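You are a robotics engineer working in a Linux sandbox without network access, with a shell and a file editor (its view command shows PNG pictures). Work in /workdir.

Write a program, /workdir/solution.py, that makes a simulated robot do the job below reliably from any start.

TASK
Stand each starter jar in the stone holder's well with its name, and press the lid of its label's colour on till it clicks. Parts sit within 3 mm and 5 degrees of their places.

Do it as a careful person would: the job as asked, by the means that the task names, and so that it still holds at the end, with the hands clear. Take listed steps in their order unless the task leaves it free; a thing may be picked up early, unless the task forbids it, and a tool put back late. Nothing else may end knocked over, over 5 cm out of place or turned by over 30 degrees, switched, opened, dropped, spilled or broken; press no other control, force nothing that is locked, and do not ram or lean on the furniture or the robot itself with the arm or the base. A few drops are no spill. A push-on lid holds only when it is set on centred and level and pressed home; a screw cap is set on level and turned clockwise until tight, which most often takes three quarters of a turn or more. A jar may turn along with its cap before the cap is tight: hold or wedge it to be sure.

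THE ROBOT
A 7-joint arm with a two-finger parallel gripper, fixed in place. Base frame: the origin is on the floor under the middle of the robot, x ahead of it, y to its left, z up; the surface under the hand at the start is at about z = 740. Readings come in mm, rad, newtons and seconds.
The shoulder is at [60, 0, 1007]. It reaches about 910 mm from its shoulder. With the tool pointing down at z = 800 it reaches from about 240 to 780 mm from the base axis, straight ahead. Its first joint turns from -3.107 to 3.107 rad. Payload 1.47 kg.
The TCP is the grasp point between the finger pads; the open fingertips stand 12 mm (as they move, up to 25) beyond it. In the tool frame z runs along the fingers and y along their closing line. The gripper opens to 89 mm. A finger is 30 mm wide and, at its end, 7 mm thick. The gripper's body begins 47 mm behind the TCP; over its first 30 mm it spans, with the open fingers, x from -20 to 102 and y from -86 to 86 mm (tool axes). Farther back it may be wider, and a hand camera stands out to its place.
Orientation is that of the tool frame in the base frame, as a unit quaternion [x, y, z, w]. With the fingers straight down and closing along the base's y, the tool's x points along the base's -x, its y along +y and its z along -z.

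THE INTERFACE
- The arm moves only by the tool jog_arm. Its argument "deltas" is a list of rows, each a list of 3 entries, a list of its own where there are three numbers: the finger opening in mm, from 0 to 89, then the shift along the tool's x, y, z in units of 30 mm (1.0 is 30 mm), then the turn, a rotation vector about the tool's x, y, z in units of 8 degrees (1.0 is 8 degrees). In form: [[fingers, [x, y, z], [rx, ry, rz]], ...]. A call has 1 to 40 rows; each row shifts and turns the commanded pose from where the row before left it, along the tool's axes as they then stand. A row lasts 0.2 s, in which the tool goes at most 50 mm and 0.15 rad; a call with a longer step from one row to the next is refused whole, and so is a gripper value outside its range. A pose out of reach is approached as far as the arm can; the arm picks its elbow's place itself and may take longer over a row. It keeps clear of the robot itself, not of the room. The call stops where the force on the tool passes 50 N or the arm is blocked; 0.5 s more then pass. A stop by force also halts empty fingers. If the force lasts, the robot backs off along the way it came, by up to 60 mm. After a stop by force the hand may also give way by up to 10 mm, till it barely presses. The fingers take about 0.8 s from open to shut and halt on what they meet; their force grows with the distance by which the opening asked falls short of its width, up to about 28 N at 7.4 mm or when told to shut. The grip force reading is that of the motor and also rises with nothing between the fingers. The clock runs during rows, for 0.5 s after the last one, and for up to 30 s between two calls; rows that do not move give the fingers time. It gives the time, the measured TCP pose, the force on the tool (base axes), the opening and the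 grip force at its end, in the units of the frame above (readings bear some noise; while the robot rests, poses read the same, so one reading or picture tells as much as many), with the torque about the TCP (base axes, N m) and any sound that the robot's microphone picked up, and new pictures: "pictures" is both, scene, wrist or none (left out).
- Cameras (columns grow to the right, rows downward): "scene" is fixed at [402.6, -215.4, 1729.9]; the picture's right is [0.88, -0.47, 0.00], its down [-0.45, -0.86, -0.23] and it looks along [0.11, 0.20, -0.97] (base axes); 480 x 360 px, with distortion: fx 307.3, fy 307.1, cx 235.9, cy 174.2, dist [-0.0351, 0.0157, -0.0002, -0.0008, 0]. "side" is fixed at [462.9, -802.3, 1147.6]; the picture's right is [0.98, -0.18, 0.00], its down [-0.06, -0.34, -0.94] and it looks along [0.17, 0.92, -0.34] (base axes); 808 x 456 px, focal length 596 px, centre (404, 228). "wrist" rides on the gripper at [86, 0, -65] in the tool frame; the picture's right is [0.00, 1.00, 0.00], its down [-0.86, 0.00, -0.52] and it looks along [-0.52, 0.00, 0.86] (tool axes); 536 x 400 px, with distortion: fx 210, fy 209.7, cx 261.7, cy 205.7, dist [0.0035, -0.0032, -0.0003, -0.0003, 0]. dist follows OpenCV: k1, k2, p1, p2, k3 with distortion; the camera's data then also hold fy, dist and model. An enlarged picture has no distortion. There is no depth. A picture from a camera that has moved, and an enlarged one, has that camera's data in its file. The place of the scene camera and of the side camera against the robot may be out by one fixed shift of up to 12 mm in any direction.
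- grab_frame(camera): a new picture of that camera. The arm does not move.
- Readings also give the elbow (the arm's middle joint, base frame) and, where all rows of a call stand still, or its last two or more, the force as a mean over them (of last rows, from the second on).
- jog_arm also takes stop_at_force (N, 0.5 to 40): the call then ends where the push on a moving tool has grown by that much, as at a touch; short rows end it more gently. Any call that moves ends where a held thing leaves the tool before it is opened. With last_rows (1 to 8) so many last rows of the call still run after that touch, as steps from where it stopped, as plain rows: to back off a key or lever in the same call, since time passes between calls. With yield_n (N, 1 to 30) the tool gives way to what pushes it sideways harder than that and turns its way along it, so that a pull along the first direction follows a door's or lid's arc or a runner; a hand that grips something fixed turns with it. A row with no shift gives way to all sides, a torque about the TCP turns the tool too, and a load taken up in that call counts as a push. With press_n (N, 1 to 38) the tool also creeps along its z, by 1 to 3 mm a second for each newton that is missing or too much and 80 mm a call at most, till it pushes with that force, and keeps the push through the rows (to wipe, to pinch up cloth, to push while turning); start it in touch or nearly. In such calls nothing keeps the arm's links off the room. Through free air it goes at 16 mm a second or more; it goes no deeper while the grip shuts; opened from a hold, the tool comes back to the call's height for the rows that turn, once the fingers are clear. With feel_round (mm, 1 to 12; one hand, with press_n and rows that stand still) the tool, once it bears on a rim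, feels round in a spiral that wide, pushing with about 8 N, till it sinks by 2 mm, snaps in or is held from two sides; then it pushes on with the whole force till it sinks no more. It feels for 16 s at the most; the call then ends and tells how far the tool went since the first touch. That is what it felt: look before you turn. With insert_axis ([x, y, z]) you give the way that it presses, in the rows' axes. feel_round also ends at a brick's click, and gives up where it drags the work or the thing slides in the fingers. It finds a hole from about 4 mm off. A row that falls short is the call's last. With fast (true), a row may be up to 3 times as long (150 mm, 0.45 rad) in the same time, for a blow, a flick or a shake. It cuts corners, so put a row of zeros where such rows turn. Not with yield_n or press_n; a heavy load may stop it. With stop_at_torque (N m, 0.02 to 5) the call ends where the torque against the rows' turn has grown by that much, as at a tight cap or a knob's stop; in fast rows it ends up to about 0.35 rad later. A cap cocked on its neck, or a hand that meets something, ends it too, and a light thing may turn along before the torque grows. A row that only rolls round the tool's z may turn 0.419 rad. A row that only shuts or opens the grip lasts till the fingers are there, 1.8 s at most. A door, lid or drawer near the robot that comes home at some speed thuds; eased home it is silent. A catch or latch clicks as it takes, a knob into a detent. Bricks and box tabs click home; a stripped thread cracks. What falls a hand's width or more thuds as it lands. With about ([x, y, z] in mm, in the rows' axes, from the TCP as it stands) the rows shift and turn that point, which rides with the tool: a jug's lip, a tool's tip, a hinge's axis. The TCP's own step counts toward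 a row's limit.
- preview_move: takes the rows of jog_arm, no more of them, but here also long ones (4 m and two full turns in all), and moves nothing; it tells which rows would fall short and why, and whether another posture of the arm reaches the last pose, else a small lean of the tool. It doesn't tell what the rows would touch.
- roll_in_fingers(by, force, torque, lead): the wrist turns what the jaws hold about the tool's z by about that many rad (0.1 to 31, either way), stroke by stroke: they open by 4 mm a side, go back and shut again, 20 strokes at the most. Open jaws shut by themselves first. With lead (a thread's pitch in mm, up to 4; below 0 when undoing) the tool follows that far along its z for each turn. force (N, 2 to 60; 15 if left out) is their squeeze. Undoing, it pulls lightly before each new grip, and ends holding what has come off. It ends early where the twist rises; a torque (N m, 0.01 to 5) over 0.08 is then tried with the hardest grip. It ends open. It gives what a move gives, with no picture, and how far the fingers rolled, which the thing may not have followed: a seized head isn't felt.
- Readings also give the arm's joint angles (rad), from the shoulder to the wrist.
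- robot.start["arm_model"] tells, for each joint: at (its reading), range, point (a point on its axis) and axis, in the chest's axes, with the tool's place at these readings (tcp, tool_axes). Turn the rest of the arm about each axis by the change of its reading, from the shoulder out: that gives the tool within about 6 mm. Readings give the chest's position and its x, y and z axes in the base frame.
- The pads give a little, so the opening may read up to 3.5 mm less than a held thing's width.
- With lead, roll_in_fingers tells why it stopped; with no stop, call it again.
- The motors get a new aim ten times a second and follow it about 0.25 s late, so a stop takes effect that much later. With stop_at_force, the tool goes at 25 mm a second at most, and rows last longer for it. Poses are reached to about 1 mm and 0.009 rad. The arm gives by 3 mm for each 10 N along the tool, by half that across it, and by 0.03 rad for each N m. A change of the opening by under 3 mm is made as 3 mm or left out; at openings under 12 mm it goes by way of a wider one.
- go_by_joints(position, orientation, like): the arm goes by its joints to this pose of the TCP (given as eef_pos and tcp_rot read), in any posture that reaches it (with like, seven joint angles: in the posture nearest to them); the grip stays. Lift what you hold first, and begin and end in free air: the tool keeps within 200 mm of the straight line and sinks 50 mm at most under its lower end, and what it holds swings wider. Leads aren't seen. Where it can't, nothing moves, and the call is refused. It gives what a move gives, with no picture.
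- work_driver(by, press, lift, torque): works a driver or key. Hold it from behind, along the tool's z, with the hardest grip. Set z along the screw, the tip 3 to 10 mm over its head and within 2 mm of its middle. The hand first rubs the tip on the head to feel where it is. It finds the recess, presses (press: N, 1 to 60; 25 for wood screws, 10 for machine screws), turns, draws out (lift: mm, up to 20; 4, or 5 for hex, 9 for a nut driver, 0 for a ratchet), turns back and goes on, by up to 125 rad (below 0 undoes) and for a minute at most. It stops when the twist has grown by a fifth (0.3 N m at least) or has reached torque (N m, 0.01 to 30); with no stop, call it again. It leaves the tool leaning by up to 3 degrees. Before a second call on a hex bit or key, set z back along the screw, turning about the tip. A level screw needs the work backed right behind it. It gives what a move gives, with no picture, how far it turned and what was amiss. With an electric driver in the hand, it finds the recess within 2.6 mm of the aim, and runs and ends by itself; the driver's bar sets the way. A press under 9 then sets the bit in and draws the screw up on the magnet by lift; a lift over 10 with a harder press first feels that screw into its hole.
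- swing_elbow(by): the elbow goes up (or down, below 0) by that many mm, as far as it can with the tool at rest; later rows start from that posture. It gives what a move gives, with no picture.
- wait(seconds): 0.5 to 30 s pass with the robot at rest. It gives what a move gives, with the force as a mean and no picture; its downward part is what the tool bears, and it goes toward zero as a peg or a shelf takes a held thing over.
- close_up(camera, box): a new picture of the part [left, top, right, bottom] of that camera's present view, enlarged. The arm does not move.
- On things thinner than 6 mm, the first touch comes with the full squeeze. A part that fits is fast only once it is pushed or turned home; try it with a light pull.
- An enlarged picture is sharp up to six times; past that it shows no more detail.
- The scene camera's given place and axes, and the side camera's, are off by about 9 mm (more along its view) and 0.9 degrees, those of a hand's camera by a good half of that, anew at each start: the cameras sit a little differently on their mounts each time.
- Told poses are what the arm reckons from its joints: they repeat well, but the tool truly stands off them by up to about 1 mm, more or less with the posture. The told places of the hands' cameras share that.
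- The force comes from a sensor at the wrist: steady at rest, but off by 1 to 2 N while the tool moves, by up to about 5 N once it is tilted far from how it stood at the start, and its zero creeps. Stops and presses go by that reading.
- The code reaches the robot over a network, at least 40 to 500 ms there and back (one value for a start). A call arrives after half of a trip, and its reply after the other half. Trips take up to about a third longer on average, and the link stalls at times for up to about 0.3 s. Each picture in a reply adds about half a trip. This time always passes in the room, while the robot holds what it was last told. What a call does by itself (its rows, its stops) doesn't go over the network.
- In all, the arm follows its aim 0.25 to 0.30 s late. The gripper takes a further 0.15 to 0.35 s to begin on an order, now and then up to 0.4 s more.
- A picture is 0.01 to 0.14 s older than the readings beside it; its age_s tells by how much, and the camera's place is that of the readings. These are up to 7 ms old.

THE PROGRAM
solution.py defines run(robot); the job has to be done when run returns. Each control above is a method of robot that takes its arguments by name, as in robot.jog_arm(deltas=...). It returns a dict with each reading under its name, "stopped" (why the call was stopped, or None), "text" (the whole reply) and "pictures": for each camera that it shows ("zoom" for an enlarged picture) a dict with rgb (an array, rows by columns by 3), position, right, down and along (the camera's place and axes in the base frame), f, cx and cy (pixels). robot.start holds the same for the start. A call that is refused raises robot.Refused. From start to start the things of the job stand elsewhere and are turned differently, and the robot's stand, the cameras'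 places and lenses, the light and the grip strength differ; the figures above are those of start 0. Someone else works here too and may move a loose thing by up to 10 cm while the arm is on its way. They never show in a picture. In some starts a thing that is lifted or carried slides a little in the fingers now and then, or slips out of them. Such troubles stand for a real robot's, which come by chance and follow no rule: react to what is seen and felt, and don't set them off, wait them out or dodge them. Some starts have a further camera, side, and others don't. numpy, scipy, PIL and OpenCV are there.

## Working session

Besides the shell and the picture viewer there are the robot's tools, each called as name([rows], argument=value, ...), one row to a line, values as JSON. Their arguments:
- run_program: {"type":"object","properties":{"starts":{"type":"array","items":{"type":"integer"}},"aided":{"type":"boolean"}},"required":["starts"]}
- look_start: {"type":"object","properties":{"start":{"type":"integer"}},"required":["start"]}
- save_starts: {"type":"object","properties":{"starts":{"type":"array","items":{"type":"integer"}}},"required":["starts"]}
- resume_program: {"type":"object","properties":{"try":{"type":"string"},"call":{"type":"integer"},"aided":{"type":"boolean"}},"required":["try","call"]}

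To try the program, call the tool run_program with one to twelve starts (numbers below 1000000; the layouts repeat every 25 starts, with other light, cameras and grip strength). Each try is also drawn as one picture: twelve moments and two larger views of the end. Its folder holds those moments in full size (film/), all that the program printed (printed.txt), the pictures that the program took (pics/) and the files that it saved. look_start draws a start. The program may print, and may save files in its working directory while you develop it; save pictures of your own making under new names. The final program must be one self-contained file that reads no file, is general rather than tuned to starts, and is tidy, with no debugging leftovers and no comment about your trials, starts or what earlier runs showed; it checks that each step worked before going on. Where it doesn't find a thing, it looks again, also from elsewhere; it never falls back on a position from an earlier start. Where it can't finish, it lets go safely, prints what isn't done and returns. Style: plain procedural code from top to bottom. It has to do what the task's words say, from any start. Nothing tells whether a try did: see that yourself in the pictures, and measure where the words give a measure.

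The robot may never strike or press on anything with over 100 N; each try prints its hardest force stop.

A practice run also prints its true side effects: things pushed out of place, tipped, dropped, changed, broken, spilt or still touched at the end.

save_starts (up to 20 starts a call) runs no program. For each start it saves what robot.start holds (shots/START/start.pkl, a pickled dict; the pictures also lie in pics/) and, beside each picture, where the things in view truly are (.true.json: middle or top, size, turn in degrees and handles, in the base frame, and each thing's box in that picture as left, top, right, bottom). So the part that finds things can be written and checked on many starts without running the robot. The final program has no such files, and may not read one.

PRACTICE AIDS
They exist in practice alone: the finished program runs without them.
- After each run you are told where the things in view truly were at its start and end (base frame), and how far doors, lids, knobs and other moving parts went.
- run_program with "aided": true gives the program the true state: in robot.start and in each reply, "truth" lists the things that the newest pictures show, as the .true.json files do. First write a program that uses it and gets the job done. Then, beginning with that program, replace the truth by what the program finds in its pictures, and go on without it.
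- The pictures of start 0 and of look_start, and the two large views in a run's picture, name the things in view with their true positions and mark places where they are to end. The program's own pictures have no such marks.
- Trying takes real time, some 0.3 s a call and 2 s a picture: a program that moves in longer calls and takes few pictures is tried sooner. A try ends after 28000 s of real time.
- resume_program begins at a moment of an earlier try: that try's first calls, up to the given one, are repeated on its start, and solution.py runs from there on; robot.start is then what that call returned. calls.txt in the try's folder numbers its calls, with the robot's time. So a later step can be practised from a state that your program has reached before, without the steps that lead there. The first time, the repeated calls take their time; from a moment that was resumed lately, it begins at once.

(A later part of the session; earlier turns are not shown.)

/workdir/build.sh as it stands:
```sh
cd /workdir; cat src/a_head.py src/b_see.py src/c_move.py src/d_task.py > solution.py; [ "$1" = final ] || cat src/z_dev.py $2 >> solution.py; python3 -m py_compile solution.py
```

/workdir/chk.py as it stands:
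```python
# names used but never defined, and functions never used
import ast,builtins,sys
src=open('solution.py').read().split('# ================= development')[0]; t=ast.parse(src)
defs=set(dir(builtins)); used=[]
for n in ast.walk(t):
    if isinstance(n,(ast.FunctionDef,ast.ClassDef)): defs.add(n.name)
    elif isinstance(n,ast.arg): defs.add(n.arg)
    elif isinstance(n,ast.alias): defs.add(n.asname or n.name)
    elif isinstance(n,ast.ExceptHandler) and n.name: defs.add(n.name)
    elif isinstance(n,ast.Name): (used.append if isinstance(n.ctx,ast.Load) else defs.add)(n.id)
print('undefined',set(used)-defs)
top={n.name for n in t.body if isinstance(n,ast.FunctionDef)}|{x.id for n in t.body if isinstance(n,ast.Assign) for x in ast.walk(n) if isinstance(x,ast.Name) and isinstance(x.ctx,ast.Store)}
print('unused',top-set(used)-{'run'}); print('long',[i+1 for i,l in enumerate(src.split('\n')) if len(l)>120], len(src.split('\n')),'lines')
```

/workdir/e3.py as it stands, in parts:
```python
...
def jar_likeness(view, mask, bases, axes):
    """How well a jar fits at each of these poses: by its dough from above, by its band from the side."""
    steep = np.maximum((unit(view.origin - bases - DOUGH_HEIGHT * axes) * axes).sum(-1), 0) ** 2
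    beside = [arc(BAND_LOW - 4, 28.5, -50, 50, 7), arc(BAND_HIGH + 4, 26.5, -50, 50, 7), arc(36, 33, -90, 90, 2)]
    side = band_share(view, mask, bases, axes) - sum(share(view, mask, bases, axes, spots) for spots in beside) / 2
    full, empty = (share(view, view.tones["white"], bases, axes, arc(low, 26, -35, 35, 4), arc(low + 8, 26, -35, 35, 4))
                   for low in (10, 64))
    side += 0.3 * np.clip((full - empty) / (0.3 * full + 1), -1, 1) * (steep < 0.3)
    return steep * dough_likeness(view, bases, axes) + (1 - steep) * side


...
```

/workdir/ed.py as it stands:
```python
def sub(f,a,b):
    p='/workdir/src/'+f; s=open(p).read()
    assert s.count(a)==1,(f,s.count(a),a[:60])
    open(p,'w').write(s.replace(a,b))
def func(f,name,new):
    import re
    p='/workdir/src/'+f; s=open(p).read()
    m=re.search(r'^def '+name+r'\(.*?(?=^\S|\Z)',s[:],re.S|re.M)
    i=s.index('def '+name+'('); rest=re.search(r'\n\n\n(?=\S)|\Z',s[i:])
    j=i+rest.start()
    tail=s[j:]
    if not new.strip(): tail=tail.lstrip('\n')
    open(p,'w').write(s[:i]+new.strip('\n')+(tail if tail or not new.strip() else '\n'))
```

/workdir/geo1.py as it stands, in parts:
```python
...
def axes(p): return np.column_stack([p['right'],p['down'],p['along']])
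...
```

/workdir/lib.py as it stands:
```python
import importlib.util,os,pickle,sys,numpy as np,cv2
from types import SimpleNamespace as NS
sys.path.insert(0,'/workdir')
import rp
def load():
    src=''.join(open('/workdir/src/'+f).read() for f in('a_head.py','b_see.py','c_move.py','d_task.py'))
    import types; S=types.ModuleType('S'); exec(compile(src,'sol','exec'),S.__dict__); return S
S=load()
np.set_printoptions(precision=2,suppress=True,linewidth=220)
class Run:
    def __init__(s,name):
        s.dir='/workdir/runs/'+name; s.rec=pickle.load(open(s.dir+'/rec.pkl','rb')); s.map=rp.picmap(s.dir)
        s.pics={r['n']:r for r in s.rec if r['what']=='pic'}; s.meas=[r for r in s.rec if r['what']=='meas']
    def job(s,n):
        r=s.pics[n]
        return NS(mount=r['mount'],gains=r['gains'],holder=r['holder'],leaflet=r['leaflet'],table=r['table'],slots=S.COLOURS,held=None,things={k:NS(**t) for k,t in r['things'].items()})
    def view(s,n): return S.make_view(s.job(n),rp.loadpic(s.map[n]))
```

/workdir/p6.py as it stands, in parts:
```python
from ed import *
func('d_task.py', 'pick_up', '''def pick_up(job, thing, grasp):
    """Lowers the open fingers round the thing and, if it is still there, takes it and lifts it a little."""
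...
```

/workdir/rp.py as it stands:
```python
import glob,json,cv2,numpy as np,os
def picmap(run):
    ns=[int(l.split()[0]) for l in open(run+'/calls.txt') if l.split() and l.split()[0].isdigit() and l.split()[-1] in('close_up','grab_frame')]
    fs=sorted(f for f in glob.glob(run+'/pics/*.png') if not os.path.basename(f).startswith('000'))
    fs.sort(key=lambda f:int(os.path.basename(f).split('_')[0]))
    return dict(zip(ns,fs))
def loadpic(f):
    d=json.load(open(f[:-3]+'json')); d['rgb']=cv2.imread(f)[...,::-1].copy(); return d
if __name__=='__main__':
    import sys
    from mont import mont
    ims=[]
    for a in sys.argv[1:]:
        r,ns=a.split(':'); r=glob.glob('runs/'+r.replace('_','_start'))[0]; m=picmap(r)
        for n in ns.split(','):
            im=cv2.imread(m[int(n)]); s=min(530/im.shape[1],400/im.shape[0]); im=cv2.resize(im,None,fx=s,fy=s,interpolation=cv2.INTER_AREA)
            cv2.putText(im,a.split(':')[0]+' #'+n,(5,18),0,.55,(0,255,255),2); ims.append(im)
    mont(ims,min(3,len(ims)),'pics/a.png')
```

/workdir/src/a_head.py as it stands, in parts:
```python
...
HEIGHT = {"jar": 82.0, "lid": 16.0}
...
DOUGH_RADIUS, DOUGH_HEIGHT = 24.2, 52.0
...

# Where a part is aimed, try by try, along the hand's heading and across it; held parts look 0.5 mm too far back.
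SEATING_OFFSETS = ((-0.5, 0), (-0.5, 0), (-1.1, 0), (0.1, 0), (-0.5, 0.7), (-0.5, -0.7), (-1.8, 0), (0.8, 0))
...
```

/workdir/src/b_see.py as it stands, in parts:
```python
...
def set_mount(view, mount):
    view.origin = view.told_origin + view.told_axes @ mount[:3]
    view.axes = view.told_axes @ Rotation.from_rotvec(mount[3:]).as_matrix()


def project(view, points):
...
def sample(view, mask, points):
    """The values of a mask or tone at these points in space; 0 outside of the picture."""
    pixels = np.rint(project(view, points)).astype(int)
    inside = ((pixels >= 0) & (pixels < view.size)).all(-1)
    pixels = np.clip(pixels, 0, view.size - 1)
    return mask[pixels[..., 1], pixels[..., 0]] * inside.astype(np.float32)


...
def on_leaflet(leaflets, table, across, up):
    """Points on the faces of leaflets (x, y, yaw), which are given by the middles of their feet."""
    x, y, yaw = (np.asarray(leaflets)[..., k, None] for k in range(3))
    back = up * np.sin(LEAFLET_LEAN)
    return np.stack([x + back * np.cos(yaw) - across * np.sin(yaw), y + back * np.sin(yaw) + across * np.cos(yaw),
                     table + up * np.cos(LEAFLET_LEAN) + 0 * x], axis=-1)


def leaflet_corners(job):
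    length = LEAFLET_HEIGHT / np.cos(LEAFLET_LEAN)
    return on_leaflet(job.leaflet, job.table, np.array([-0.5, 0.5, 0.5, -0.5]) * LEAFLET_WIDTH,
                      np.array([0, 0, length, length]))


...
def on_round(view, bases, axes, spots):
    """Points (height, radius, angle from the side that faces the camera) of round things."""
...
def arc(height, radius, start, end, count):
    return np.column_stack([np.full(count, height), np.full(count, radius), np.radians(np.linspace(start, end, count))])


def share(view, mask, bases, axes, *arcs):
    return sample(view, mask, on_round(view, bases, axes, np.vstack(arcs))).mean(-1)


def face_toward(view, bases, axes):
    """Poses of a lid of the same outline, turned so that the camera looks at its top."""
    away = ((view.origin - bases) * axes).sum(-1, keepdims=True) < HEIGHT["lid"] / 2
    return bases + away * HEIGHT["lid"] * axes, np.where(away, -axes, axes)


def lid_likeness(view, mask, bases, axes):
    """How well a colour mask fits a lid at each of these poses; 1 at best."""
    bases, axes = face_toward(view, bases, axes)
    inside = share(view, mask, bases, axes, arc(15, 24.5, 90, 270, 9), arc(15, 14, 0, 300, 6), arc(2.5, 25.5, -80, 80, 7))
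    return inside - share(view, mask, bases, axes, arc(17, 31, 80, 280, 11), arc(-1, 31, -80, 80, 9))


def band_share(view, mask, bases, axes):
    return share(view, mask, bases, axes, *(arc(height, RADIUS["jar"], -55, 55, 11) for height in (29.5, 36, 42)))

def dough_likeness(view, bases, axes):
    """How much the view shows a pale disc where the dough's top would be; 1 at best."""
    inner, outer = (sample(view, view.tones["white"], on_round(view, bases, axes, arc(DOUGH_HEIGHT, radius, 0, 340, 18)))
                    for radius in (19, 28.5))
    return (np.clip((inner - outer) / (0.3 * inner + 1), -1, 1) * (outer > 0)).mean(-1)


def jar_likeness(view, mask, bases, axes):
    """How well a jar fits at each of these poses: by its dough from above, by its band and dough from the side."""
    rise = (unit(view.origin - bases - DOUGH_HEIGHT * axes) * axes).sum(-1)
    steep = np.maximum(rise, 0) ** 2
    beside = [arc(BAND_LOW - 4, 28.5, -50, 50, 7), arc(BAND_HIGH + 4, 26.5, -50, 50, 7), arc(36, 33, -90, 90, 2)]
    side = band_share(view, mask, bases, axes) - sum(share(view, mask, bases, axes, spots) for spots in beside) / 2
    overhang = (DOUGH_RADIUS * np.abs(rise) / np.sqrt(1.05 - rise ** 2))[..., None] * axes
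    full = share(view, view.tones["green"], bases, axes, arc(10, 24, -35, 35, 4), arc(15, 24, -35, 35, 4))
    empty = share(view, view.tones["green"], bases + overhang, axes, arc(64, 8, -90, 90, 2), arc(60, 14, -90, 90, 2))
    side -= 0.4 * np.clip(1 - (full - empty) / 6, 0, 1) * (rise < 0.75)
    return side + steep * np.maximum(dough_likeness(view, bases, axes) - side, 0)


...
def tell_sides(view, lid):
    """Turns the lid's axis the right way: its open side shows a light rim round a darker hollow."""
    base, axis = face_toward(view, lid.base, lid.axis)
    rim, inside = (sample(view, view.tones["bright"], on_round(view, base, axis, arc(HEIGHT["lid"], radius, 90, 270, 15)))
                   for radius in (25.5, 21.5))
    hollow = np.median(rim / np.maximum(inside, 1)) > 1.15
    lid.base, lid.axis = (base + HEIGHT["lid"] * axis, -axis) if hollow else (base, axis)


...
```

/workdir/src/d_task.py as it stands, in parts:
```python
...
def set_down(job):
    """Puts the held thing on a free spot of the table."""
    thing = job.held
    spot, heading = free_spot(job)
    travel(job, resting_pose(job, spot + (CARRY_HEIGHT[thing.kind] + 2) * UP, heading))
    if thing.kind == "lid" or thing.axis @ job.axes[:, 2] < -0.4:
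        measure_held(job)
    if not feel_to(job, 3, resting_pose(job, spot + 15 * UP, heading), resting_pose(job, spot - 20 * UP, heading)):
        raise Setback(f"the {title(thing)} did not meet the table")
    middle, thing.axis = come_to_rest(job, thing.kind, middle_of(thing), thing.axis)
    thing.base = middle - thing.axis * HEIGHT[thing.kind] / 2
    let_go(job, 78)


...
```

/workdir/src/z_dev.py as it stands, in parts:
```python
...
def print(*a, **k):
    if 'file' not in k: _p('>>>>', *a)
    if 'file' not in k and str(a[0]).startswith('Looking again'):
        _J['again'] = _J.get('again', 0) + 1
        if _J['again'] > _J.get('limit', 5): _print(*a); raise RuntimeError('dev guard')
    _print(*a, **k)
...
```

```bash
cd /workdir && grep -v "spot_lid\|find_route\|spot_leaf" runs/022_start8/dev.txt | sed -n '28,200p' | grep -v "jog[0-9]* p.* w88" | cut -c1-200 | head -70
```

```text
   .. #28 TRUTH rye starter jar [510.0, -260.0, 767.0] -> [507.0, -257.0, 767.0] tilt 90
#28 t64.3 jog2 p[509.6, -259.9, 767.4] F[-1.03, -1.48, 0.54] w77.9 q[-1.4  0.8  0.6  2.   0.9  0.9 -2.4] 
   !! #29 TRUTH rye starter jar [507.0, -257.0, 767.0] -> [504.0, -253.0, 767.0] tilt 90
#29 t65.8 jog4 p[510.0, -259.8, 827.3] F[-0.9, -1.5, 0.2] w77.9 q[-1.4  0.6  0.6  2.   0.9  1.  -2.3] 
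>>>> TEST set up
#31 t72.7 go_0 p[475.5, -240.4, 1059.8] F[-0.7, -0.4, -0.7] w88.8 q[-0.4 -0.4 -0.1  2.5 -0.1  0.4  0.1] 
   spot_jars green[546.2  33.8 739.5]err[ 1.2 -1.2 -0.5] tt0 yellow[460.3 -51.9 739.5]err[ 0.3 -0.9 -0.5] tt0 blue[747.5 259.8 739.5]err[-2.5 -3.2 -0.5] tt0 red[ 507.7 -243.2  739.5]err[ 3.7  9.8 13.5
   spot_fallen rye jar 0.65 [ 533.9 -225.5  766.7] [-42.1 -38.9   0. ] err[-0.2 -0.3 -0.3] tt90 (3.1s)
   choose_grasp rye jar rank0 [ 507.7 -243.2  799.5  -28.5    0. ] 78.0 
#42 t94.0 jog7 p[507.9, -243.0, 879.4] F[-0.4, 0.0, 0.0] w77.9 q[-0.2  0.2 -0.3  2.   0.1  0.9 -0.1] 
   #43 meas rye jar False [25  8  3] base[ 507.7 -243.2  739.5] hand[ -1.   -0.2 138.9] ax[ 0.   0.  57.3] d50.28 err[ 3.7  9.8 13.5] tt90
   #43 meas rye jar False [25  3  6] base[ 522.9 -243.2  739.5] hand[ 12.4  -7.4 138.9] ax[ 0.   0.  57.3] d50.28 err[18.9  9.8 13.5] tt90
   locate False 
>>>> Looking again: the rye jar is not where it was.
#45 t97.9 go_0 p[476.1, -240.0, 1059.7] F[-1.1, -0.5, -0.7] w88.8 q[-0.4 -0.4 -0.1  2.5 -0.1  0.4  0.1] 
   spot_jars yellow[460.2 -51.7 739.5]err[ 0.2 -0.7 -0.5] tt0 green[546.2  33.8 739.5]err[ 1.2 -1.2 -0.5] tt0 blue[747.5 259.7 739.5]err[-2.5 -3.3 -0.5] tt0 red[ 494.2 -266.5  739.5]err[ -9.8 -13.5  1
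   spot_fallen rye jar 0.68 [ 533.4 -221.6  766.7] [-40.6 -40.4  -0. ] err[ 0.3  2.5 -0.3] tt90 (3.2s)
   choose_grasp rye jar rank0 [ 494.2 -266.5  799.5  -31.5    0. ] 78.0 
#56 t119.0 jog7 p[494.2, -265.8, 878.7] F[-0.3, 0.3, 0.0] w77.9 q[-0.3  0.2 -0.3  2.   0.1  0.9 -0.1] 
   #57 meas rye jar False [25  6  3] base[ 494.2 -266.5  739.5] hand[  0.2   0.7 139.4] ax[ 0.   0.  57.3] d50.28 err[ -9.8 -13.5  13.5] tt90
   #57 meas rye jar False [27  6 11] base[ 501.6 -269.5  739.5] hand[  8.   -0.6 139.4] ax[ 0.   0.  57.3] d50.28 err[ -2.4 -16.5  13.5] tt90
   locate False 
>>>> Looking again: the rye jar is not where it was.
#59 t122.9 go_0 p[475.8, -239.7, 1059.6] F[-1.0, -0.5, -0.7] w88.8 q[-0.4 -0.4 -0.1  2.5 -0.1  0.4  0.1] 
   spot_jars green[546.2  33.9 739.5]err[ 1.2 -1.1 -0.5] tt0 yellow[460.1 -51.5 739.5]err[ 0.1 -0.5 -0.5] tt0 blue[748.  260.3 739.5]err[-2.  -2.7 -0.5] tt0 
   spot_fallen rye jar 0.65 [ 533.8 -222.8  766.7] [-37.5 -43.4  -0. ] err[ 3.  -0.9 -0.3] tt90 (3.0s)
   choose_grasp rye jar rank1 [ 494.5 -268.3  768.6 -130.8  -30. ] 78.0 
#70 t146.4 jog20 p[494.1, -268.0, 848.4] F[-0.4, -0.1, 0.7] w77.9 q[-0.5  0.3 -0.3  2.   0.8  1.   1. ] 
   locate True 
#72 t147.8 jog1 p[489.7, -269.0, 848.4] F[-0.6, 0.0, 0.6] w77.9 q[-0.5  0.3 -0.3  2.   0.8  1.   1. ] 
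#73 t152.5 jog20 stop5 p[489.1, -269.6, 769.3] F[-0.7, 0.0, 0.7] w77.9 q[-0.5  0.5 -0.3  2.   0.9  0.9  0.9] 
#75 t155.0 jog2 p[489.2, -269.8, 769.6] F[-0.83, 0.23, 0.85] w54.8 q[-0.5  0.5 -0.3  2.   0.9  0.9  0.9] 
#76 t156.0 jog1 p[489.0, -270.0, 779.3] F[-0.5, 0.3, -1.5] w54.8 q[-0.5  0.5 -0.3  2.   0.9  0.9  0.9] 
   pick_up  
   choose_grasp rye jar rank0 [ 510.4 -260.   799.6  -30.     0. ] 78.0 
   free_spot (array([ 510.3, -260. ,  739.5]), np.float64(0.34906585039886606)) 
#77 t165.7 jog40 p[502.6, -263.4, 849.9] F[-0.3, 0.2, -2.2] w54.8 q[-0.4  0.3 -0.2  2.   0.1  0.8 -0.2] 
#78 t172.0 jog28 p[507.5, -261.2, 848.8] F[-1.8, -0.9, -2.2] w54.8 q[-0.9  0.3  0.1  2.3  1.6  0.9 -2.5] 
   #79 meas rye jar True [55] base[ 509.7 -261.1  787.6] hand[-51.7   0.3  32.2] ax[ 0.4 -0.1 57.3] d50.28 err[-0.  -2.1  1.6] tt4
   #79 meas rye jar True [93] base[ 527.2 -254.9  813.5] hand[-20.1   0.5  35.3] ax[-19.7  -7.4  53.3] d50.28 err[ 3.1 -1.3 24.6] tt4
#80 t176.2 jog28 stop3 p[504.9, -261.9, 808.4] F[-1.7, -0.7, 0.3] w54.5 q[-0.8  0.3  0.1  2.3  1.4  0.6 -2.3] stopped in row 17: TOUCH
   .. #81 TRUTH rye starter jar [501.0, -262.0, 786.0] -> [488.0, -264.0, 781.0] tilt 0
#81 t177.9 jog2 p[505.8, -261.6, 808.4] F[-1.17, -0.31, 0.15] w77.5 q[-0.8  0.3  0.1  2.3  1.4  0.6 -2.3] 
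#82 t179.4 jog4 p[505.0, -261.9, 868.3] F[-1.3, -0.3, 0.3] w77.5 q[-0.8  0.2  0.1  2.3  1.2  0.7 -2.1] 
   choose_grasp rye jar rank0 [ 510.8 -260.3  799.5  -30.     0. ] 78.0 
#83 t183.2 jog12 p[511.6, -260.0, 879.2] F[-0.2, -0.1, -0.4] w77.5 q[-0.4  0.3 -0.1  2.   0.   0.9 -0. ] 
   #84 meas rye jar False [18  0  3] base[ 510.8 -260.3  739.5] hand[ -1.2   0.4 139.5] ax[-0.  -0.  57.3] d50.28 err[22.8  3.7 -0.5] tt0
   #84 meas rye jar True [100  86  94] base[ 489.  -265.1  739.6] hand[-17.8  15.3 139.5] ax[-0.   0.  57.3] d50.35 err[ 1.  -1.1 -0.4] tt0
   locate True 
   choose_grasp rye jar rank0 [ 489.  -265.1  799.6  -31.7    0. ] 78.0 
#85 t184.9 jog1 p[489.3, -264.3, 880.3] F[-0.8, 0.6, -0.4] w77.5 q[-0.4  0.2 -0.1  2.   0.   0.9 -0. ] 
   #86 meas rye jar True [100  86  94] base[ 489.  -265.2  739.6] hand[ -0.6   0.3 140.5] ax[-0.   0.  57.3] d50.22 err[ 1.  -1.2 -0.4] tt0
   locate True 
#87 t186.1 jog1 p[488.1, -265.7, 880.1] F[-0.3, 0.2, -0.4] w77.5 q[-0.4  0.2 -0.1  2.   0.   0.9 -0. ] 
#88 t191.0 jog21 stop5 p[488.4, -266.0, 800.3] F[-0.2, 0.3, -0.1] w77.5 q[-0.4  0.4 -0.1  2.1  0.1  0.7 -0.1] 
   #89 meas rye jar True [64 92 92] base[ 489.3 -265.3  739.5] hand[-0.2 -1.2 60.5] ax[ 0.   0.  57.3] d50.62 err[ 1.3 -1.3 -0.5] tt0
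#90 t192.9 jog2 p[488.4, -265.9, 800.6] F[-0.22, 0.4, -0.1] w54.1 q[-0.4  0.4 -0.1  2.1  0.1  0.7 -0.1] 
#91 t194.0 jog1 p[487.8, -266.0, 809.8] F[-0.2, 0.3, -1.8] w54.1 q[-0.4  0.3 -0.1  2.1  0.1  0.7 -0. ] 
   pick_up  
#92 t200.4 jog26 p[744.6, 86.8, 849.2] F[-0.3, 0.4, -2.2] w54.1 q[ 0.1  0.9  0.1  1.  -0.1  1.2  0. ] 
   #93 meas rye jar True [41 89 86] base[744.2  86.5 788.2] hand[-0.6 -0.2 61. ] ax[ 0.5 -0.2 57.3] d50.62 err[ 0.5 -0.6 -0.8] tt0
   measure_holder [ 0.1  0.2  0.2 -0.1] 2.1+3.0 
#94 t201.6 jog1 p[743.3, 87.3, 838.0] F[-0.5, 0.3, -1.7] w54.1 q[ 0.1  0.9  0.1  1.  -0.1  1.2  0. ] 
   #95 meas rye jar True [43 92 92] base[742.5  86.7 776.2] hand[-0.7 -0.1 61. ] ax[ 0.5  0.4 57.3] d50.62 err[ 0.8 -0.  -0.8] tt0
   line_up [ 0.4  0.4 -0. ] 
#96 t204.3 jog9 stop4 p[744.2, 88.1, 812.6] F[-0.5, 0.4, -1.3] w54.1 q[ 0.1  1.   0.1  1.  -0.1  1.2  0. ] stopped in row 9: TOUCH
#97 t205.8 jog2 p[744.3, 88.1, 812.5] F[-0.25, 0.51, -0.1] w64.0 q[ 0.1  1.   0.1  1.  -0.1  1.2  0. ] 
#98 t207.3 jog4 p[743.6, 87.9, 872.0] F[-0.2, 0.4, -0.2] w64.0 q[ 0.1  0.9  0.1  1.  -0.1  1.3  0. ] 
   #99 meas rye jar True [91 69 94] base[743.4  87.7 751.5] hand[  0.3  -0.9 120.8] ax[ 0.   0.  57.3] d50.30 err[ 0.4 -1.3 -0.5] tt0
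   locate True 
```

```bash
cd /workdir && PYTHONPATH=. python3 - <<'E'
from ed import *
sub('d_task.py','job.axes[:, 2] < -0.4:','job.axes[:, 2] < -0.8:')
E
python3 chk.py; cat start0/pics/000_scene.json | head -30; ls start0/pics; python3 - <<'E'
import json,glob
f=sorted(glob.glob('/workdir/shots/0/pics/*.true.json'))[0]; print(open(f).read()[:2500])
E
```

```text
undefined set()
unused set()
long [431, 441, 505] 1453 lines
{"position": [402.6, -215.4, 1729.9], "right": [0.884, -0.4674, 0.0], "down": [-0.4549, -0.8604, -0.2297], "along": [0.1074, 0.2031, -0.9733], "f": 307.3, "cx": 235.9, "cy": 174.2, "fy": 307.1, "dist": [-0.0351, 0.0157, -0.0002, -0.0008, 0], "model": "radial", "age_s": 0.043}000_scene.json
000_scene.png
000_side.json
000_side.png
000_wrist.json
000_wrist.png
{"time_s": 0.0, "things": [{"name": "jar holder", "centre": [701.0, 61.0, 756.0], "size": [340.0, 110.0, 32.0], "yaw": -84.0, "tilt": 0, "foot_top_z": [740.0, 772.0], "box": [231, 89, 316, 186]}, {"name": "rye starter jar", "centre": [411.0, -241.0, 781.0], "size": [54.0, 54.0, 82.0], "yaw": -78.0, "tilt": 0, "foot_top_z": [740.0, 822.0], "box": [230, 250, 249, 268]}, {"name": "wheat starter jar", "centre": [622.0, -337.0, 781.0], "size": [54.0, 54.0, 82.0], "yaw": 107.0, "tilt": 0, "foot_top_z": [740.0, 822.0], "box": [304, 244, 327, 263]}, {"name": "spelt starter jar", "centre": [672.0, 353.0, 781.0], "size": [54.0, 54.0, 82.0], "yaw": -53.0, "tilt": 0, "foot_top_z": [740.0, 822.0], "box": [216, 56, 232, 81]}, {"name": "barley starter jar", "centre": [566.0, 106.0, 781.0], "size": [54.0, 54.0, 82.0], "yaw": -128.0, "tilt": 0, "foot_top_z": [740.0, 822.0], "box": [222, 129, 239, 151]}, {"name": "red lid", "centre": [393.0, 164.0, 748.0], "size": [55.0, 55.0, 16.0], "yaw": 79.0, "tilt": 0, "foot_top_z":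 [740.0, 756.0], "box": [169, 144, 186, 161]}, {"name": "yellow lid", "centre": [515.0, 329.0, 748.0], "size": [55.0, 55.0, 16.0], "yaw": 114.0, "tilt": 0, "foot_top_z": [740.0, 756.0], "box": [181, 89, 197, 106]}, {"name": "green lid", "centre": [563.0, -32.0, 748.0], "size": [55.0, 55.0, 16.0], "yaw": 12.0, "tilt": 0, "foot_top_z": [740.0, 756.0], "box": [241, 170, 258, 187]}, {"name": "blue lid", "centre": [596.0, -192.0, 748.0], "size": [55.0, 55.0, 16.0], "yaw": -12.0, "tilt": 0, "foot_top_z": [740.0, 756.0], "box": [273, 208, 291, 225]}]}
```

View /workdir/runs/013_start21/film.png

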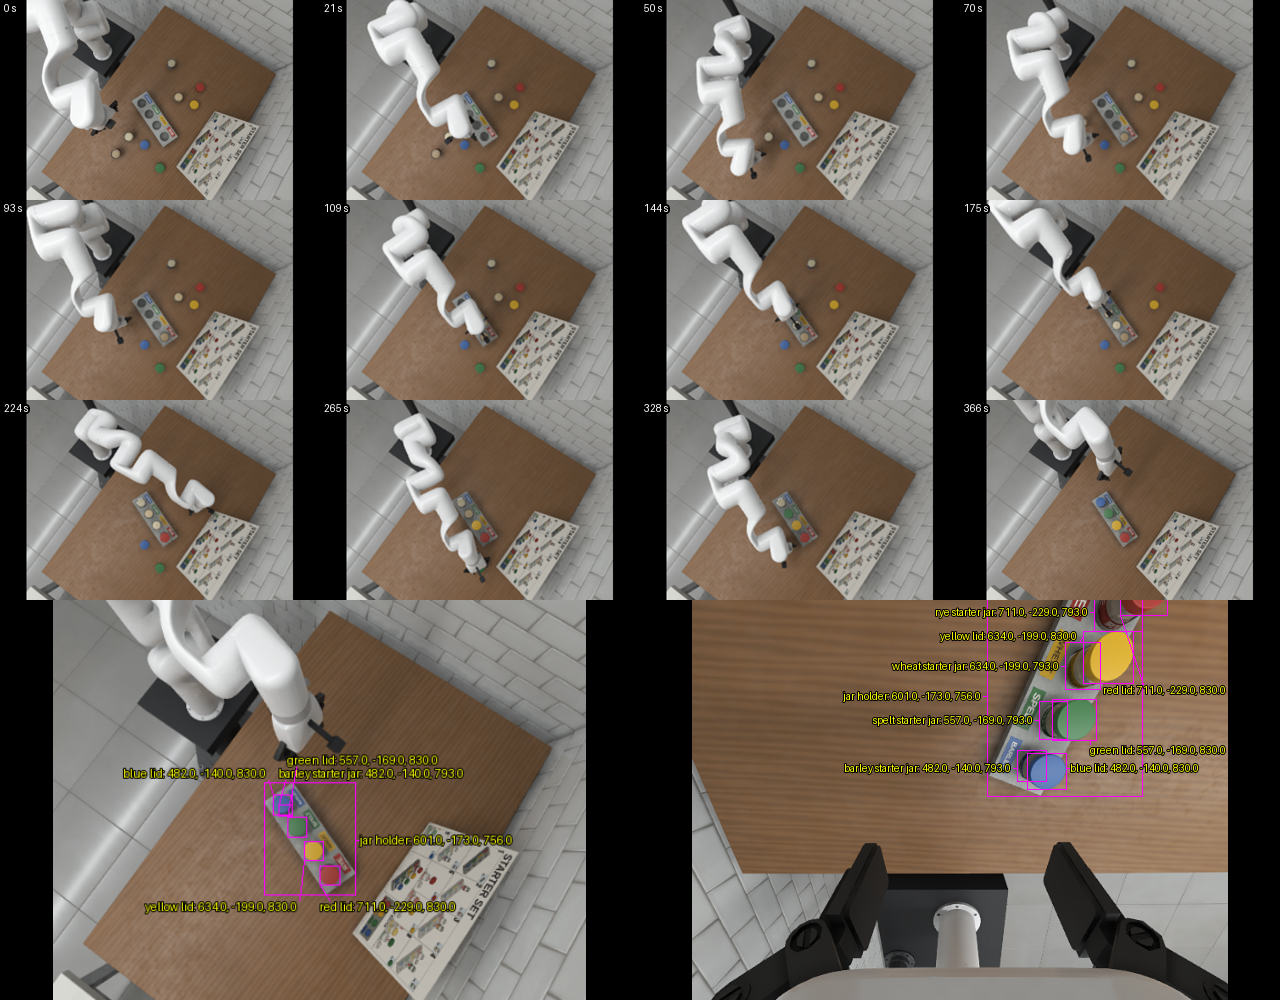

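```bash
cd /workdir && ls pics | head -60; python3 - <<'E'
from PIL import Image
im=Image.open('/workdir/start0/pics/000_side.png'); print(im.size)
E
```

```text
a.png
b.png
m0.png
m1.png
m2.png
ms.png
mw.png
(808, 456)
```

```bash
cd /workdir && python3 - <<'E'
# rectify the leaflet from the sharpest recorded view
from lib import *
import glob
best=[]
for run in ('012_start13','012_start15','012_start18','013_start21','012_start22','012_start24','012_start19'):
    try: R=Run(run)
    except Exception as e: continue
    for n,r in R.pics.items():
        if r.get('leaflet') is None or 'table' not in r: continue
        try: job=R.job(n)
        except Exception: continue
        c=S.leaflet_corners(job)
        pic=rp.loadpic(R.map[n]); cam=NS(picture=pic,told_origin=np.array(pic['position']),told_axes=np.column_stack([pic['right'],pic['down'],pic['along']])); S.set_mount(cam,job.mount)
        g=S.on_leaflet(job.leaflet,job.table,*[a.ravel() for a in np.meshgrid(np.linspace(-210,210,9),np.linspace(0,306,7))])
        px=S.project(cam,g); sz=np.array(pic['rgb'].shape[1::-1])
        ins=((px>0)&(px<sz)).all(1)&(((g-cam.origin)@cam.axes)[:,2]>30)
        best.append((ins.mean()*min(1,210/pic['f'])*pic['f']/np.linalg.norm(g.mean(0)-cam.origin)*ins.mean(),run,n))
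best.sort(reverse=True); print(best[:4])
E
python3 - <<'E'
from PIL import Image
import glob
for f in sorted(glob.glob('/workdir/runs/00[3-5]*/pics/*zoom*'))[:12]: print(f,Image.open(f).size)
E
```

```text
[(np.float64(0.2545758867139578), '012_start24', 147), (np.float64(0.15121328444667692), '012_start24', 17), (np.float64(0.1447760353658799), '012_start13', 55), (np.float64(0.14460460478451842), '012_start13', 35)]Traceback (most recent call last):
  File "<stdin>", line 3, in <module>
    raise UnidentifiedImageError(msg)
PIL.UnidentifiedImageError: cannot identify image file '/workdir/runs/003_start0/pics/001_zoom.json'
```

View /workdir/start0/pics/000_side.png

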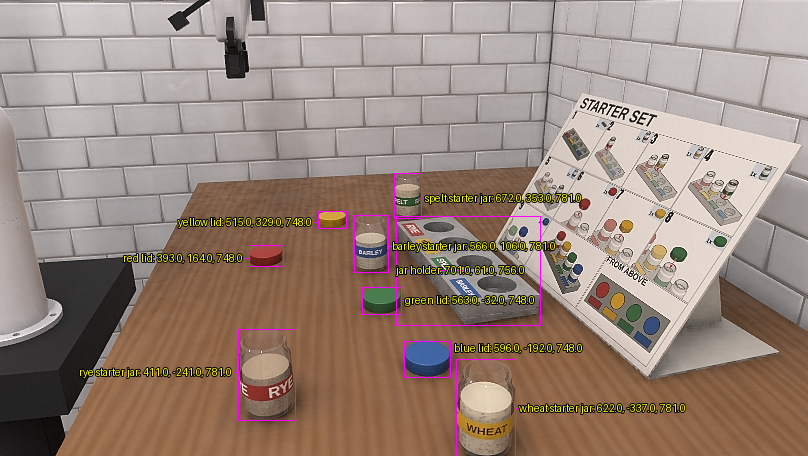

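```bash
cd /workdir && PYTHONPATH=. python3 - <<'E'
from ed import *
sub('a_head.py',"# Where a part is aimed, try by try, along the hand's heading and across it; held parts look 0.5 mm too far back.","# Where a part is aimed, attempt by attempt, along the hand's heading and across it.")
func('b_see.py','lid_likeness','''
def lid_likeness(view, mask, bases, axes):
    """How well a colour mask fits a lid at each of these poses; 1 at best."""
    bases, axes = face_toward(view, bases, axes)
    inside = arc(15, 24.5, 90, 270, 9), arc(15, 14, 0, 300, 6), arc(2.5, 25.5, -80, 80, 7)
    outside = arc(17, 31, 80, 280, 11), arc(-1, 31, -80, 80, 9)
    return share(view, mask, bases, axes, *inside) - share(view, mask, bases, axes, *outside)
''')
func('b_see.py','dough_likeness','''
def dough_likeness(view, bases, axes):
    """How much the view shows a pale disc where the dough's top would be; 1 at best."""
    rings = (on_round(view, bases, axes, arc(DOUGH_HEIGHT, radius, 0, 340, 18)) for radius in (19, 28.5))
    inner, outer = (sample(view, view.tones["white"], ring) for ring in rings)
    return (np.clip((inner - outer) / (0.3 * inner + 1), -1, 1) * (outer > 0)).mean(-1)
''')
sub('b_see.py','''    rim, inside = (sample(view, view.tones["bright"], on_round(view, base, axis, arc(HEIGHT["lid"], radius, 90, 270, 15)))
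                   for radius in (25.5, 21.5))
''','''    rings = (on_round(view, base, axis, arc(HEIGHT["lid"], radius, 90, 270, 15)) for radius in (25.5, 21.5))
    rim, inside = (sample(view, view.tones["bright"], ring) for ring in rings)
''')
sub('b_see.py','''    """How well a jar fits at each of these poses: by its dough from above, by its band and dough from the side."""
''','''    """How well a jar fits at each of these poses: by its dough from above, by its band from the side.

    The full end is told from the empty one by its hue: dough is less red than the table behind glass.
    """
''')
E
python3 chk.py; sh build.sh dev
```

```text
undefined set()
unused set()
long [431, 441, 505] 1453 lines
```

run_program(starts=[25,26,27,28,29,30,32,33,34,35,36,37], aided=true)

```text
start 25: the program ran to its end; ended at 298 s after 154 calls; force stops 0; side effects: none; picture: runs/023_start25/film.png
truly, at the start (base frame, mm): jar holder middle [701.0, 61.0, 756.0], turned -84.0 degrees; rye starter jar middle [411.0, -241.0, 781.0], turned -78.0 degrees; wheat starter jar middle [622.0, -337.0, 781.0], turned 107.0 degrees; spelt starter jar middle [672.0, 353.0, 781.0], turned -53.0 degrees; barley starter jar middle [566.0, 106.0, 781.0], turned -128.0 degrees; red lid middle [393.0, 164.0, 748.0], turned 79.0 degrees; yellow lid middle [515.0, 329.0, 748.0], turned 114.0 degrees; green lid middle [563.0, -32.0, 748.0], turned 12.0 degrees; blue lid middle [596.0, -192.0, 748.0], turned -12.0 degrees
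truly, at the end (base frame, mm): jar holder middle [701.0, 61.0, 756.0], turned -84.0 degrees; rye starter jar middle [699.0, 184.0, 793.0], turned -27.0 degrees; wheat starter jar middle [707.0, 102.0, 793.0], turned -163.0 degrees; spelt starter jar middle [716.0, 21.0, 793.0], turned -132.0 degrees; barley starter jar middle [726.0, -59.0, 793.0], turned 166.0 degrees; red lid middle [699.0, 184.0, 830.0], turned 110.0 degrees; yellow lid middle [707.0, 102.0, 830.0], turned 137.0 degrees; green lid middle [716.0, 21.0, 830.0], turned -36.0 degrees; blue lid middle [726.0, -59.0, 830.0], turned -36.0 degrees
All jars stand in their wells with their lids on.

start 26: the program ran to its end; ended at 405 s after 193 calls; force stops 0; side effects: none; picture: runs/023_start26/film.png
truly, at the start (base frame, mm): jar holder middle [706.0, -62.0, 756.0], turned -94.0 degrees; rye starter jar middle [655.0, -324.0, 781.0], turned 155.0 degrees; wheat starter jar middle [551.0, -302.0, 781.0], turned 110.0 degrees; spelt starter jar middle [416.0, 118.0, 781.0], turned 134.0 degrees; barley starter jar middle [472.0, 19.0, 781.0], turned -150.0 degrees; red lid middle [527.0, 135.0, 748.0], turned -131.0 degrees; yellow lid middle [692.0, 249.0, 748.0], turned -157.0 degrees; green lid middle [663.0, -432.0, 748.0], turned 26.0 degrees; blue lid middle [520.0, -99.0, 748.0], turned -29.0 degrees
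truly, at the end (base frame, mm): jar holder middle [706.0, -62.0, 756.0], turned -94.0 degrees; rye starter jar middle [726.0, 59.0, 793.0], turned -173.0 degrees; wheat starter jar middle [719.0, -22.0, 793.0], turned -171.0 degrees; spelt starter jar middle [715.0, -103.0, 793.0], turned 56.0 degrees; barley starter jar middle [709.0, -185.0, 793.0], turned 152.0 degrees; red lid middle [726.0, 59.0, 830.0], turned -93.0 degrees; yellow lid middle [719.0, -22.0, 830.0], turned -123.0 degrees; green lid middle [715.0, -103.0, 830.0], turned 1.0 degrees; blue lid middle [709.0, -185.0, 830.0], turned -69.0 degrees
Looking again: the fingers did not get round the yellow lid.
All jars stand in their wells with their lids on.

start 27: the program ran to its end; ended at 355 s after 212 calls; force stops 0; side effects: none; picture: runs/023_start27/film.png
truly, at the start (base frame, mm): jar holder middle [599.0, -25.0, 756.0], turned -177.0 degrees; rye starter jar middle [701.0, -248.0, 781.0], turned -150.0 degrees; wheat starter jar middle [634.0, -370.0, 781.0], turned 44.0 degrees; spelt starter jar middle [618.0, 121.0, 781.0], turned 68.0 degrees; barley starter jar middle [799.0, 303.0, 781.0], turned -65.0 degrees; red lid middle [527.0, 181.0, 748.0], turned -149.0 degrees; yellow lid middle [654.0, 343.0, 748.0], turned 57.0 degrees; green lid middle [844.0, -339.0, 748.0], turned -116.0 degrees; blue lid middle [584.0, -273.0, 748.0], turned -167.0 degrees
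truly, at the end (base frame, mm): jar holder middle [599.0, -25.0, 756.0], turned -177.0 degrees; rye starter jar middle [723.0, -31.0, 793.0], turned -132.0 degrees; wheat starter jar middle [641.0, -35.0, 793.0], turned 75.0 degrees; spelt starter jar middle [560.0, -39.0, 793.0], turned 51.0 degrees; barley starter jar middle [476.0, -44.0, 793.0], turned -93.0 degrees; red lid middle [723.0, -31.0, 830.0], turned -173.0 degrees; yellow lid middle [641.0, -35.0, 830.0], turned 26.0 degrees; green lid middle [560.0, -39.0, 830.0], turned -149.0 degrees; blue lid middle [476.0, -44.0, 830.0], turned -146.0 degrees
All jars stand in their wells with their lids on.

start 28: the program ran to its end; ended at 348 s after 183 calls; force stops 0; side effects: none; picture: runs/023_start28/film.png
truly, at the start (base frame, mm): jar holder middle [653.0, 251.0, 756.0], turned -92.0 degrees; rye starter jar middle [516.0, 70.0, 781.0], turned -82.0 degrees; wheat starter jar middle [688.0, 15.0, 781.0], turned -98.0 degrees; spelt starter jar middle [492.0, 270.0, 781.0], turned -66.0 degrees; barley starter jar middle [467.0, 548.0, 781.0], turned 68.0 degrees; red lid middle [565.0, 535.0, 748.0], turned -61.0 degrees; yellow lid middle [434.0, 374.0, 748.0], turned 116.0 degrees; green lid middle [858.0, -32.0, 748.0], turned -139.0 degrees; blue lid middle [398.0, 43.0, 748.0], turned -172.0 degrees
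truly, at the end (base frame, mm): jar holder middle [653.0, 251.0, 756.0], turned -92.0 degrees; rye starter jar middle [668.0, 373.0, 793.0], turned -59.0 degrees; wheat starter jar middle [666.0, 291.0, 793.0], turned -54.0 degrees; spelt starter jar middle [663.0, 210.0, 793.0], turned -49.0 degrees; barley starter jar middle [660.0, 128.0, 793.0], turned 67.0 degrees; red lid middle [668.0, 373.0, 830.0], turned -55.0 degrees; yellow lid middle [666.0, 291.0, 830.0], turned 133.0 degrees; green lid middle [663.0, 210.0, 830.0], turned -66.0 degrees; blue lid middle [660.0, 128.0, 830.0], turned -127.0 degrees
All jars stand in their wells with their lids on.

start 29: the program ran to its end; ended at 278 s after 151 calls; force stops 0; side effects: none; picture: runs/023_start29/film.png
truly, at the start (base frame, mm): jar holder middle [680.0, 50.0, 756.0], turned -90.0 degrees; rye starter jar middle [741.0, -202.0, 781.0], turned 95.0 degrees; wheat starter jar middle [596.0, -194.0, 781.0], turned 49.0 degrees; spelt starter jar middle [660.0, 356.0, 781.0], turned -34.0 degrees; barley starter jar middle [483.0, 384.0, 781.0], turned -72.0 degrees; red lid middle [475.0, 159.0, 748.0], turned 114.0 degrees; yellow lid middle [752.0, 343.0, 748.0], turned 78.0 degrees; green lid middle [811.0, -110.0, 748.0], turned 8.0 degrees; blue lid middle [565.0, 42.0, 748.0], turned 0.0 degrees
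truly, at the end (base frame, mm): jar holder middle [680.0, 50.0, 756.0], turned -90.0 degrees; rye starter jar middle [693.0, 173.0, 793.0], turned 128.0 degrees; wheat starter jar middle [692.0, 91.0, 793.0], turned 118.0 degrees; spelt starter jar middle [691.0, 8.0, 793.0], turned -15.0 degrees; barley starter jar middle [691.0, -73.0, 793.0], turned -170.0 degrees; red lid middle [693.0, 173.0, 830.0], turned 148.0 degrees; yellow lid middle [692.0, 91.0, 830.0], turned 110.0 degrees; green lid middle [691.0, 8.0, 830.0], turned 56.0 degrees; blue lid middle [691.0, -73.0, 830.0], turned -82.0 degrees
All jars stand in their wells with their lids on.

start 30: the program ran to its end; ended at 288 s after 191 calls; force stops 0; side effects: none; picture: runs/023_start30/film.png
truly, at the start (base frame, mm): jar holder middle [680.0, 50.0, 756.0], turned -90.0 degrees; rye starter jar middle [539.0, -163.0, 781.0], turned -48.0 degrees; wheat starter jar middle [650.0, -330.0, 781.0], turned -152.0 degrees; spelt starter jar middle [434.0, 323.0, 781.0], turned 90.0 degrees; barley starter jar middle [554.0, 437.0, 781.0], turned 113.0 degrees; red lid middle [556.0, 84.0, 748.0], turned 32.0 degrees; yellow lid middle [724.0, 317.0, 748.0], turned -4.0 degrees; green lid middle [792.0, 71.0, 748.0], turned 84.0 degrees; blue lid middle [494.0, -22.0, 748.0], turned -138.0 degrees
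truly, at the end (base frame, mm): jar holder middle [680.0, 50.0, 756.0], turned -90.0 degrees; rye starter jar middle [692.0, 173.0, 793.0], turned -12.0 degrees; wheat starter jar middle [692.0, 90.0, 793.0], turned -75.0 degrees; spelt starter jar middle [693.0, 9.0, 793.0], turned 99.0 degrees; barley starter jar middle [692.0, -72.0, 793.0], turned 16.0 degrees; red lid middle [692.0, 173.0, 830.0], turned 45.0 degrees; yellow lid middle [692.0, 90.0, 830.0], turned 28.0 degrees; green lid middle [693.0, 9.0, 830.0], turned 118.0 degrees; blue lid middle [692.0, -72.0, 830.0], turned 169.0 degrees
All jars stand in their wells with their lids on.

start 32: the program ran to its end; ended at 405 s after 187 calls; force stops 0; side effects: none; picture: runs/023_start32/film.png
truly, at the start (base frame, mm): jar holder middle [646.0, -13.0, 756.0], turned 83.0 degrees; rye starter jar middle [581.0, -313.0, 781.0], turned 13.0 degrees; wheat starter jar middle [589.0, -420.0, 781.0], turned -116.0 degrees; spelt starter jar middle [409.0, 54.0, 781.0], turned 26.0 degrees; barley starter jar middle [791.0, 217.0, 781.0], turned 50.0 degrees; red lid middle [640.0, 376.0, 748.0], turned -112.0 degrees; yellow lid middle [562.0, 217.0, 748.0], turned 115.0 degrees; green lid middle [795.0, -343.0, 748.0], turned 172.0 degrees; blue lid middle [506.0, 14.0, 748.0], turned 84.0 degrees
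truly, at the end (base frame, mm): jar holder middle [646.0, -13.0, 756.0], turned 83.0 degrees; rye starter jar middle [619.0, -133.0, 793.0], turned 30.0 degrees; wheat starter jar middle [629.0, -52.0, 793.0], turned -33.0 degrees; spelt starter jar middle [639.0, 29.0, 793.0], turned 60.0 degrees; barley starter jar middle [648.0, 109.0, 793.0], turned 80.0 degrees; red lid middle [619.0, -133.0, 830.0], turned 152.0 degrees; yellow lid middle [629.0, -52.0, 830.0], turned 156.0 degrees; green lid middle [639.0, 29.0, 830.0], turned -116.0 degrees; blue lid middle [648.0, 109.0, 830.0], turned 92.0 degrees
Looking again: the barley jar is not where it was.
All jars stand in their wells with their lids on.

start 33: the program ran to its end; ended at 294 s after 174 calls; force stops 0; side effects: none; picture: runs/023_start33/film.png
truly, at the start (base frame, mm): jar holder middle [702.0, -28.0, 756.0], turned -104.0 degrees; rye starter jar middle [516.0, -281.0, 781.0], turned 6.0 degrees; wheat starter jar middle [460.0, -51.0, 781.0], turned 165.0 degrees; spelt starter jar middle [545.0, 35.0, 781.0], turned -149.0 degrees; barley starter jar middle [749.0, 263.0, 781.0], turned -101.0 degrees; red lid middle [535.0, 124.0, 748.0], turned -179.0 degrees; yellow lid middle [604.0, 207.0, 748.0], turned 107.0 degrees; green lid middle [766.0, -296.0, 748.0], turned -67.0 degrees; blue lid middle [674.0, -279.0, 748.0], turned -52.0 degrees
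truly, at the end (base frame, mm): jar holder middle [702.0, -28.0, 756.0], turned -104.0 degrees; rye starter jar middle [743.0, 88.0, 793.0], turned 49.0 degrees; wheat starter jar middle [724.0, 8.0, 793.0], turned -148.0 degrees; spelt starter jar middle [703.0, -72.0, 793.0], turned -114.0 degrees; barley starter jar middle [684.0, -151.0, 793.0], turned -86.0 degrees; red lid middle [743.0, 88.0, 830.0], turned -154.0 degrees; yellow lid middle [724.0, 8.0, 830.0], turned 122.0 degrees; green lid middle [703.0, -72.0, 830.0], turned 0.0 degrees; blue lid middle [684.0, -151.0, 830.0], turned 16.0 degrees
Looking again: the fingers did not get round the yellow lid.
All jars stand in their wells with their lids on.

start 34: the program ran to its end; ended at 355 s after 214 calls; force stops 0; side effects: none; picture: runs/023_start34/film.png
truly, at the start (base frame, mm): jar holder middle [674.0, -55.0, 756.0], turned -79.0 degrees; rye starter jar middle [725.0, -361.0, 781.0], turned -169.0 degrees; wheat starter jar middle [584.0, -429.0, 781.0], turned -111.0 degrees; spelt starter jar middle [633.0, 241.0, 781.0], turned -29.0 degrees; barley starter jar middle [385.0, 17.0, 781.0], turned 147.0 degrees; red lid middle [818.0, 190.0, 748.0], turned 71.0 degrees; yellow lid middle [496.0, -17.0, 748.0], turned 147.0 degrees; green lid middle [418.0, -210.0, 748.0], turned 58.0 degrees; blue lid middle [439.0, -107.0, 748.0], turned -9.0 degrees
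truly, at the end (base frame, mm): jar holder middle [674.0, -55.0, 756.0], turned -79.0 degrees; rye starter jar middle [662.0, 67.0, 793.0], turned -133.0 degrees; wheat starter jar middle [679.0, -13.0, 793.0], turned -118.0 degrees; spelt starter jar middle [694.0, -92.0, 793.0], turned -90.0 degrees; barley starter jar middle [710.0, -173.0, 793.0], turned 98.0 degrees; red lid middle [662.0, 67.0, 830.0], turned 122.0 degrees; yellow lid middle [679.0, -13.0, 830.0], turned 108.0 degrees; green lid middle [694.0, -92.0, 830.0], turned 39.0 degrees; blue lid middle [710.0, -173.0, 830.0], turned -36.0 degrees
Looking again: the barley jar slipped out of the fingers.
All jars stand in their wells with their lids on.

start 35: the program ran to its end; ended at 406 s after 237 calls; force stops 0; side effects: none; picture: runs/023_start35/film.png
truly, at the start (base frame, mm): jar holder middle [716.0, -63.0, 756.0], turned -89.0 degrees; rye starter jar middle [678.0, -586.0, 781.0], turned -111.0 degrees; wheat starter jar middle [470.0, -287.0, 781.0], turned 48.0 degrees; spelt starter jar middle [582.0, 33.0, 781.0], turned 78.0 degrees; barley starter jar middle [608.0, 164.0, 781.0], turned -132.0 degrees; red lid middle [603.0, -204.0, 748.0], turned -81.0 degrees; yellow lid middle [830.0, 93.0, 748.0], turned -171.0 degrees; green lid middle [584.0, -383.0, 748.0], turned 65.0 degrees; blue lid middle [554.0, -71.0, 748.0], turned -28.0 degrees
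truly, at the end (base frame, mm): jar holder middle [716.0, -63.0, 756.0], turned -89.0 degrees; rye starter jar middle [725.0, 60.0, 793.0], turned -56.0 degrees; wheat starter jar middle [727.0, -21.0, 793.0], turned 29.0 degrees; spelt starter jar middle [728.0, -103.0, 793.0], turned 35.0 degrees; barley starter jar middle [729.0, -185.0, 793.0], turned 153.0 degrees; red lid middle [725.0, 60.0, 830.0], turned -4.0 degrees; yellow lid middle [727.0, -21.0, 830.0], turned -101.0 degrees; green lid middle [728.0, -103.0, 830.0], turned 41.0 degrees; blue lid middle [729.0, -185.0, 830.0], turned -76.0 degrees
Looking again: the rye jar is not where it was.
All jars stand in their wells with their lids on.

start 36: the program ran to its end; ended at 321 s after 167 calls; force stops 0; side effects: none; picture: runs/023_start36/film.png
truly, at the start (base frame, mm): jar holder middle [702.0, -45.0, 756.0], turned -94.0 degrees; rye starter jar middle [432.0, -171.0, 781.0], turned -11.0 degrees; wheat starter jar middle [586.0, -415.0, 781.0], turned -108.0 degrees; spelt starter jar middle [503.0, -89.0, 781.0], turned -158.0 degrees; barley starter jar middle [546.0, 189.0, 781.0], turned -54.0 degrees; red lid middle [561.0, 43.0, 748.0], turned -58.0 degrees; yellow lid middle [727.0, 191.0, 748.0], turned -14.0 degrees; green lid middle [759.0, -286.0, 748.0], turned -179.0 degrees; blue lid middle [561.0, -183.0, 748.0], turned 80.0 degrees
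truly, at the end (base frame, mm): jar holder middle [702.0, -45.0, 756.0], turned -94.0 degrees; rye starter jar middle [723.0, 76.0, 793.0], turned 10.0 degrees; wheat starter jar middle [717.0, -6.0, 793.0], turned -13.0 degrees; spelt starter jar middle [711.0, -87.0, 793.0], turned 155.0 degrees; barley starter jar middle [706.0, -168.0, 793.0], turned -130.0 degrees; red lid middle [723.0, 76.0, 830.0], turned -17.0 degrees; yellow lid middle [717.0, -6.0, 830.0], turned -9.0 degrees; green lid middle [711.0, -87.0, 830.0], turned -104.0 degrees; blue lid middle [706.0, -168.0, 830.0], turned 45.0 degrees
Looking again: the wheat jar is not where it was.
All jars stand in their wells with their lids on.

start 37: the program ran to its end; ended at 317 s after 189 calls; force stops 0; side effects: none; picture: runs/023_start37/film.png
truly, at the start (base frame, mm): jar holder middle [687.0, 25.0, 756.0], turned 94.0 degrees; rye starter jar middle [403.0, -103.0, 781.0], turned -51.0 degrees; wheat starter jar middle [871.0, -292.0, 781.0], turned 178.0 degrees; spelt starter jar middle [569.0, 242.0, 781.0], turned 109.0 degrees; barley starter jar middle [677.0, 333.0, 781.0], turned -159.0 degrees; red lid middle [558.0, -22.0, 748.0], turned -124.0 degrees; yellow lid middle [503.0, 349.0, 748.0], turned 178.0 degrees; green lid middle [778.0, -271.0, 748.0], turned -8.0 degrees; blue lid middle [551.0, -139.0, 748.0], turned 42.0 degrees
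truly, at the end (base frame, mm): jar holder middle [687.0, 25.0, 756.0], turned 94.0 degrees; rye starter jar middle [683.0, -98.0, 793.0], turned -43.0 degrees; wheat starter jar middle [677.0, -17.0, 793.0], turned -167.0 degrees; spelt starter jar middle [672.0, 65.0, 793.0], turned 138.0 degrees; barley starter jar middle [667.0, 148.0, 793.0], turned -133.0 degrees; red lid middle [683.0, -98.0, 830.0], turned 120.0 degrees; yellow lid middle [677.0, -17.0, 830.0], turned 86.0 degrees; green lid middle [672.0, 65.0, 830.0], turned 77.0 degrees; blue lid middle [667.0, 148.0, 830.0], turned 121.0 degrees
All jars stand in their wells with their lids on.
```

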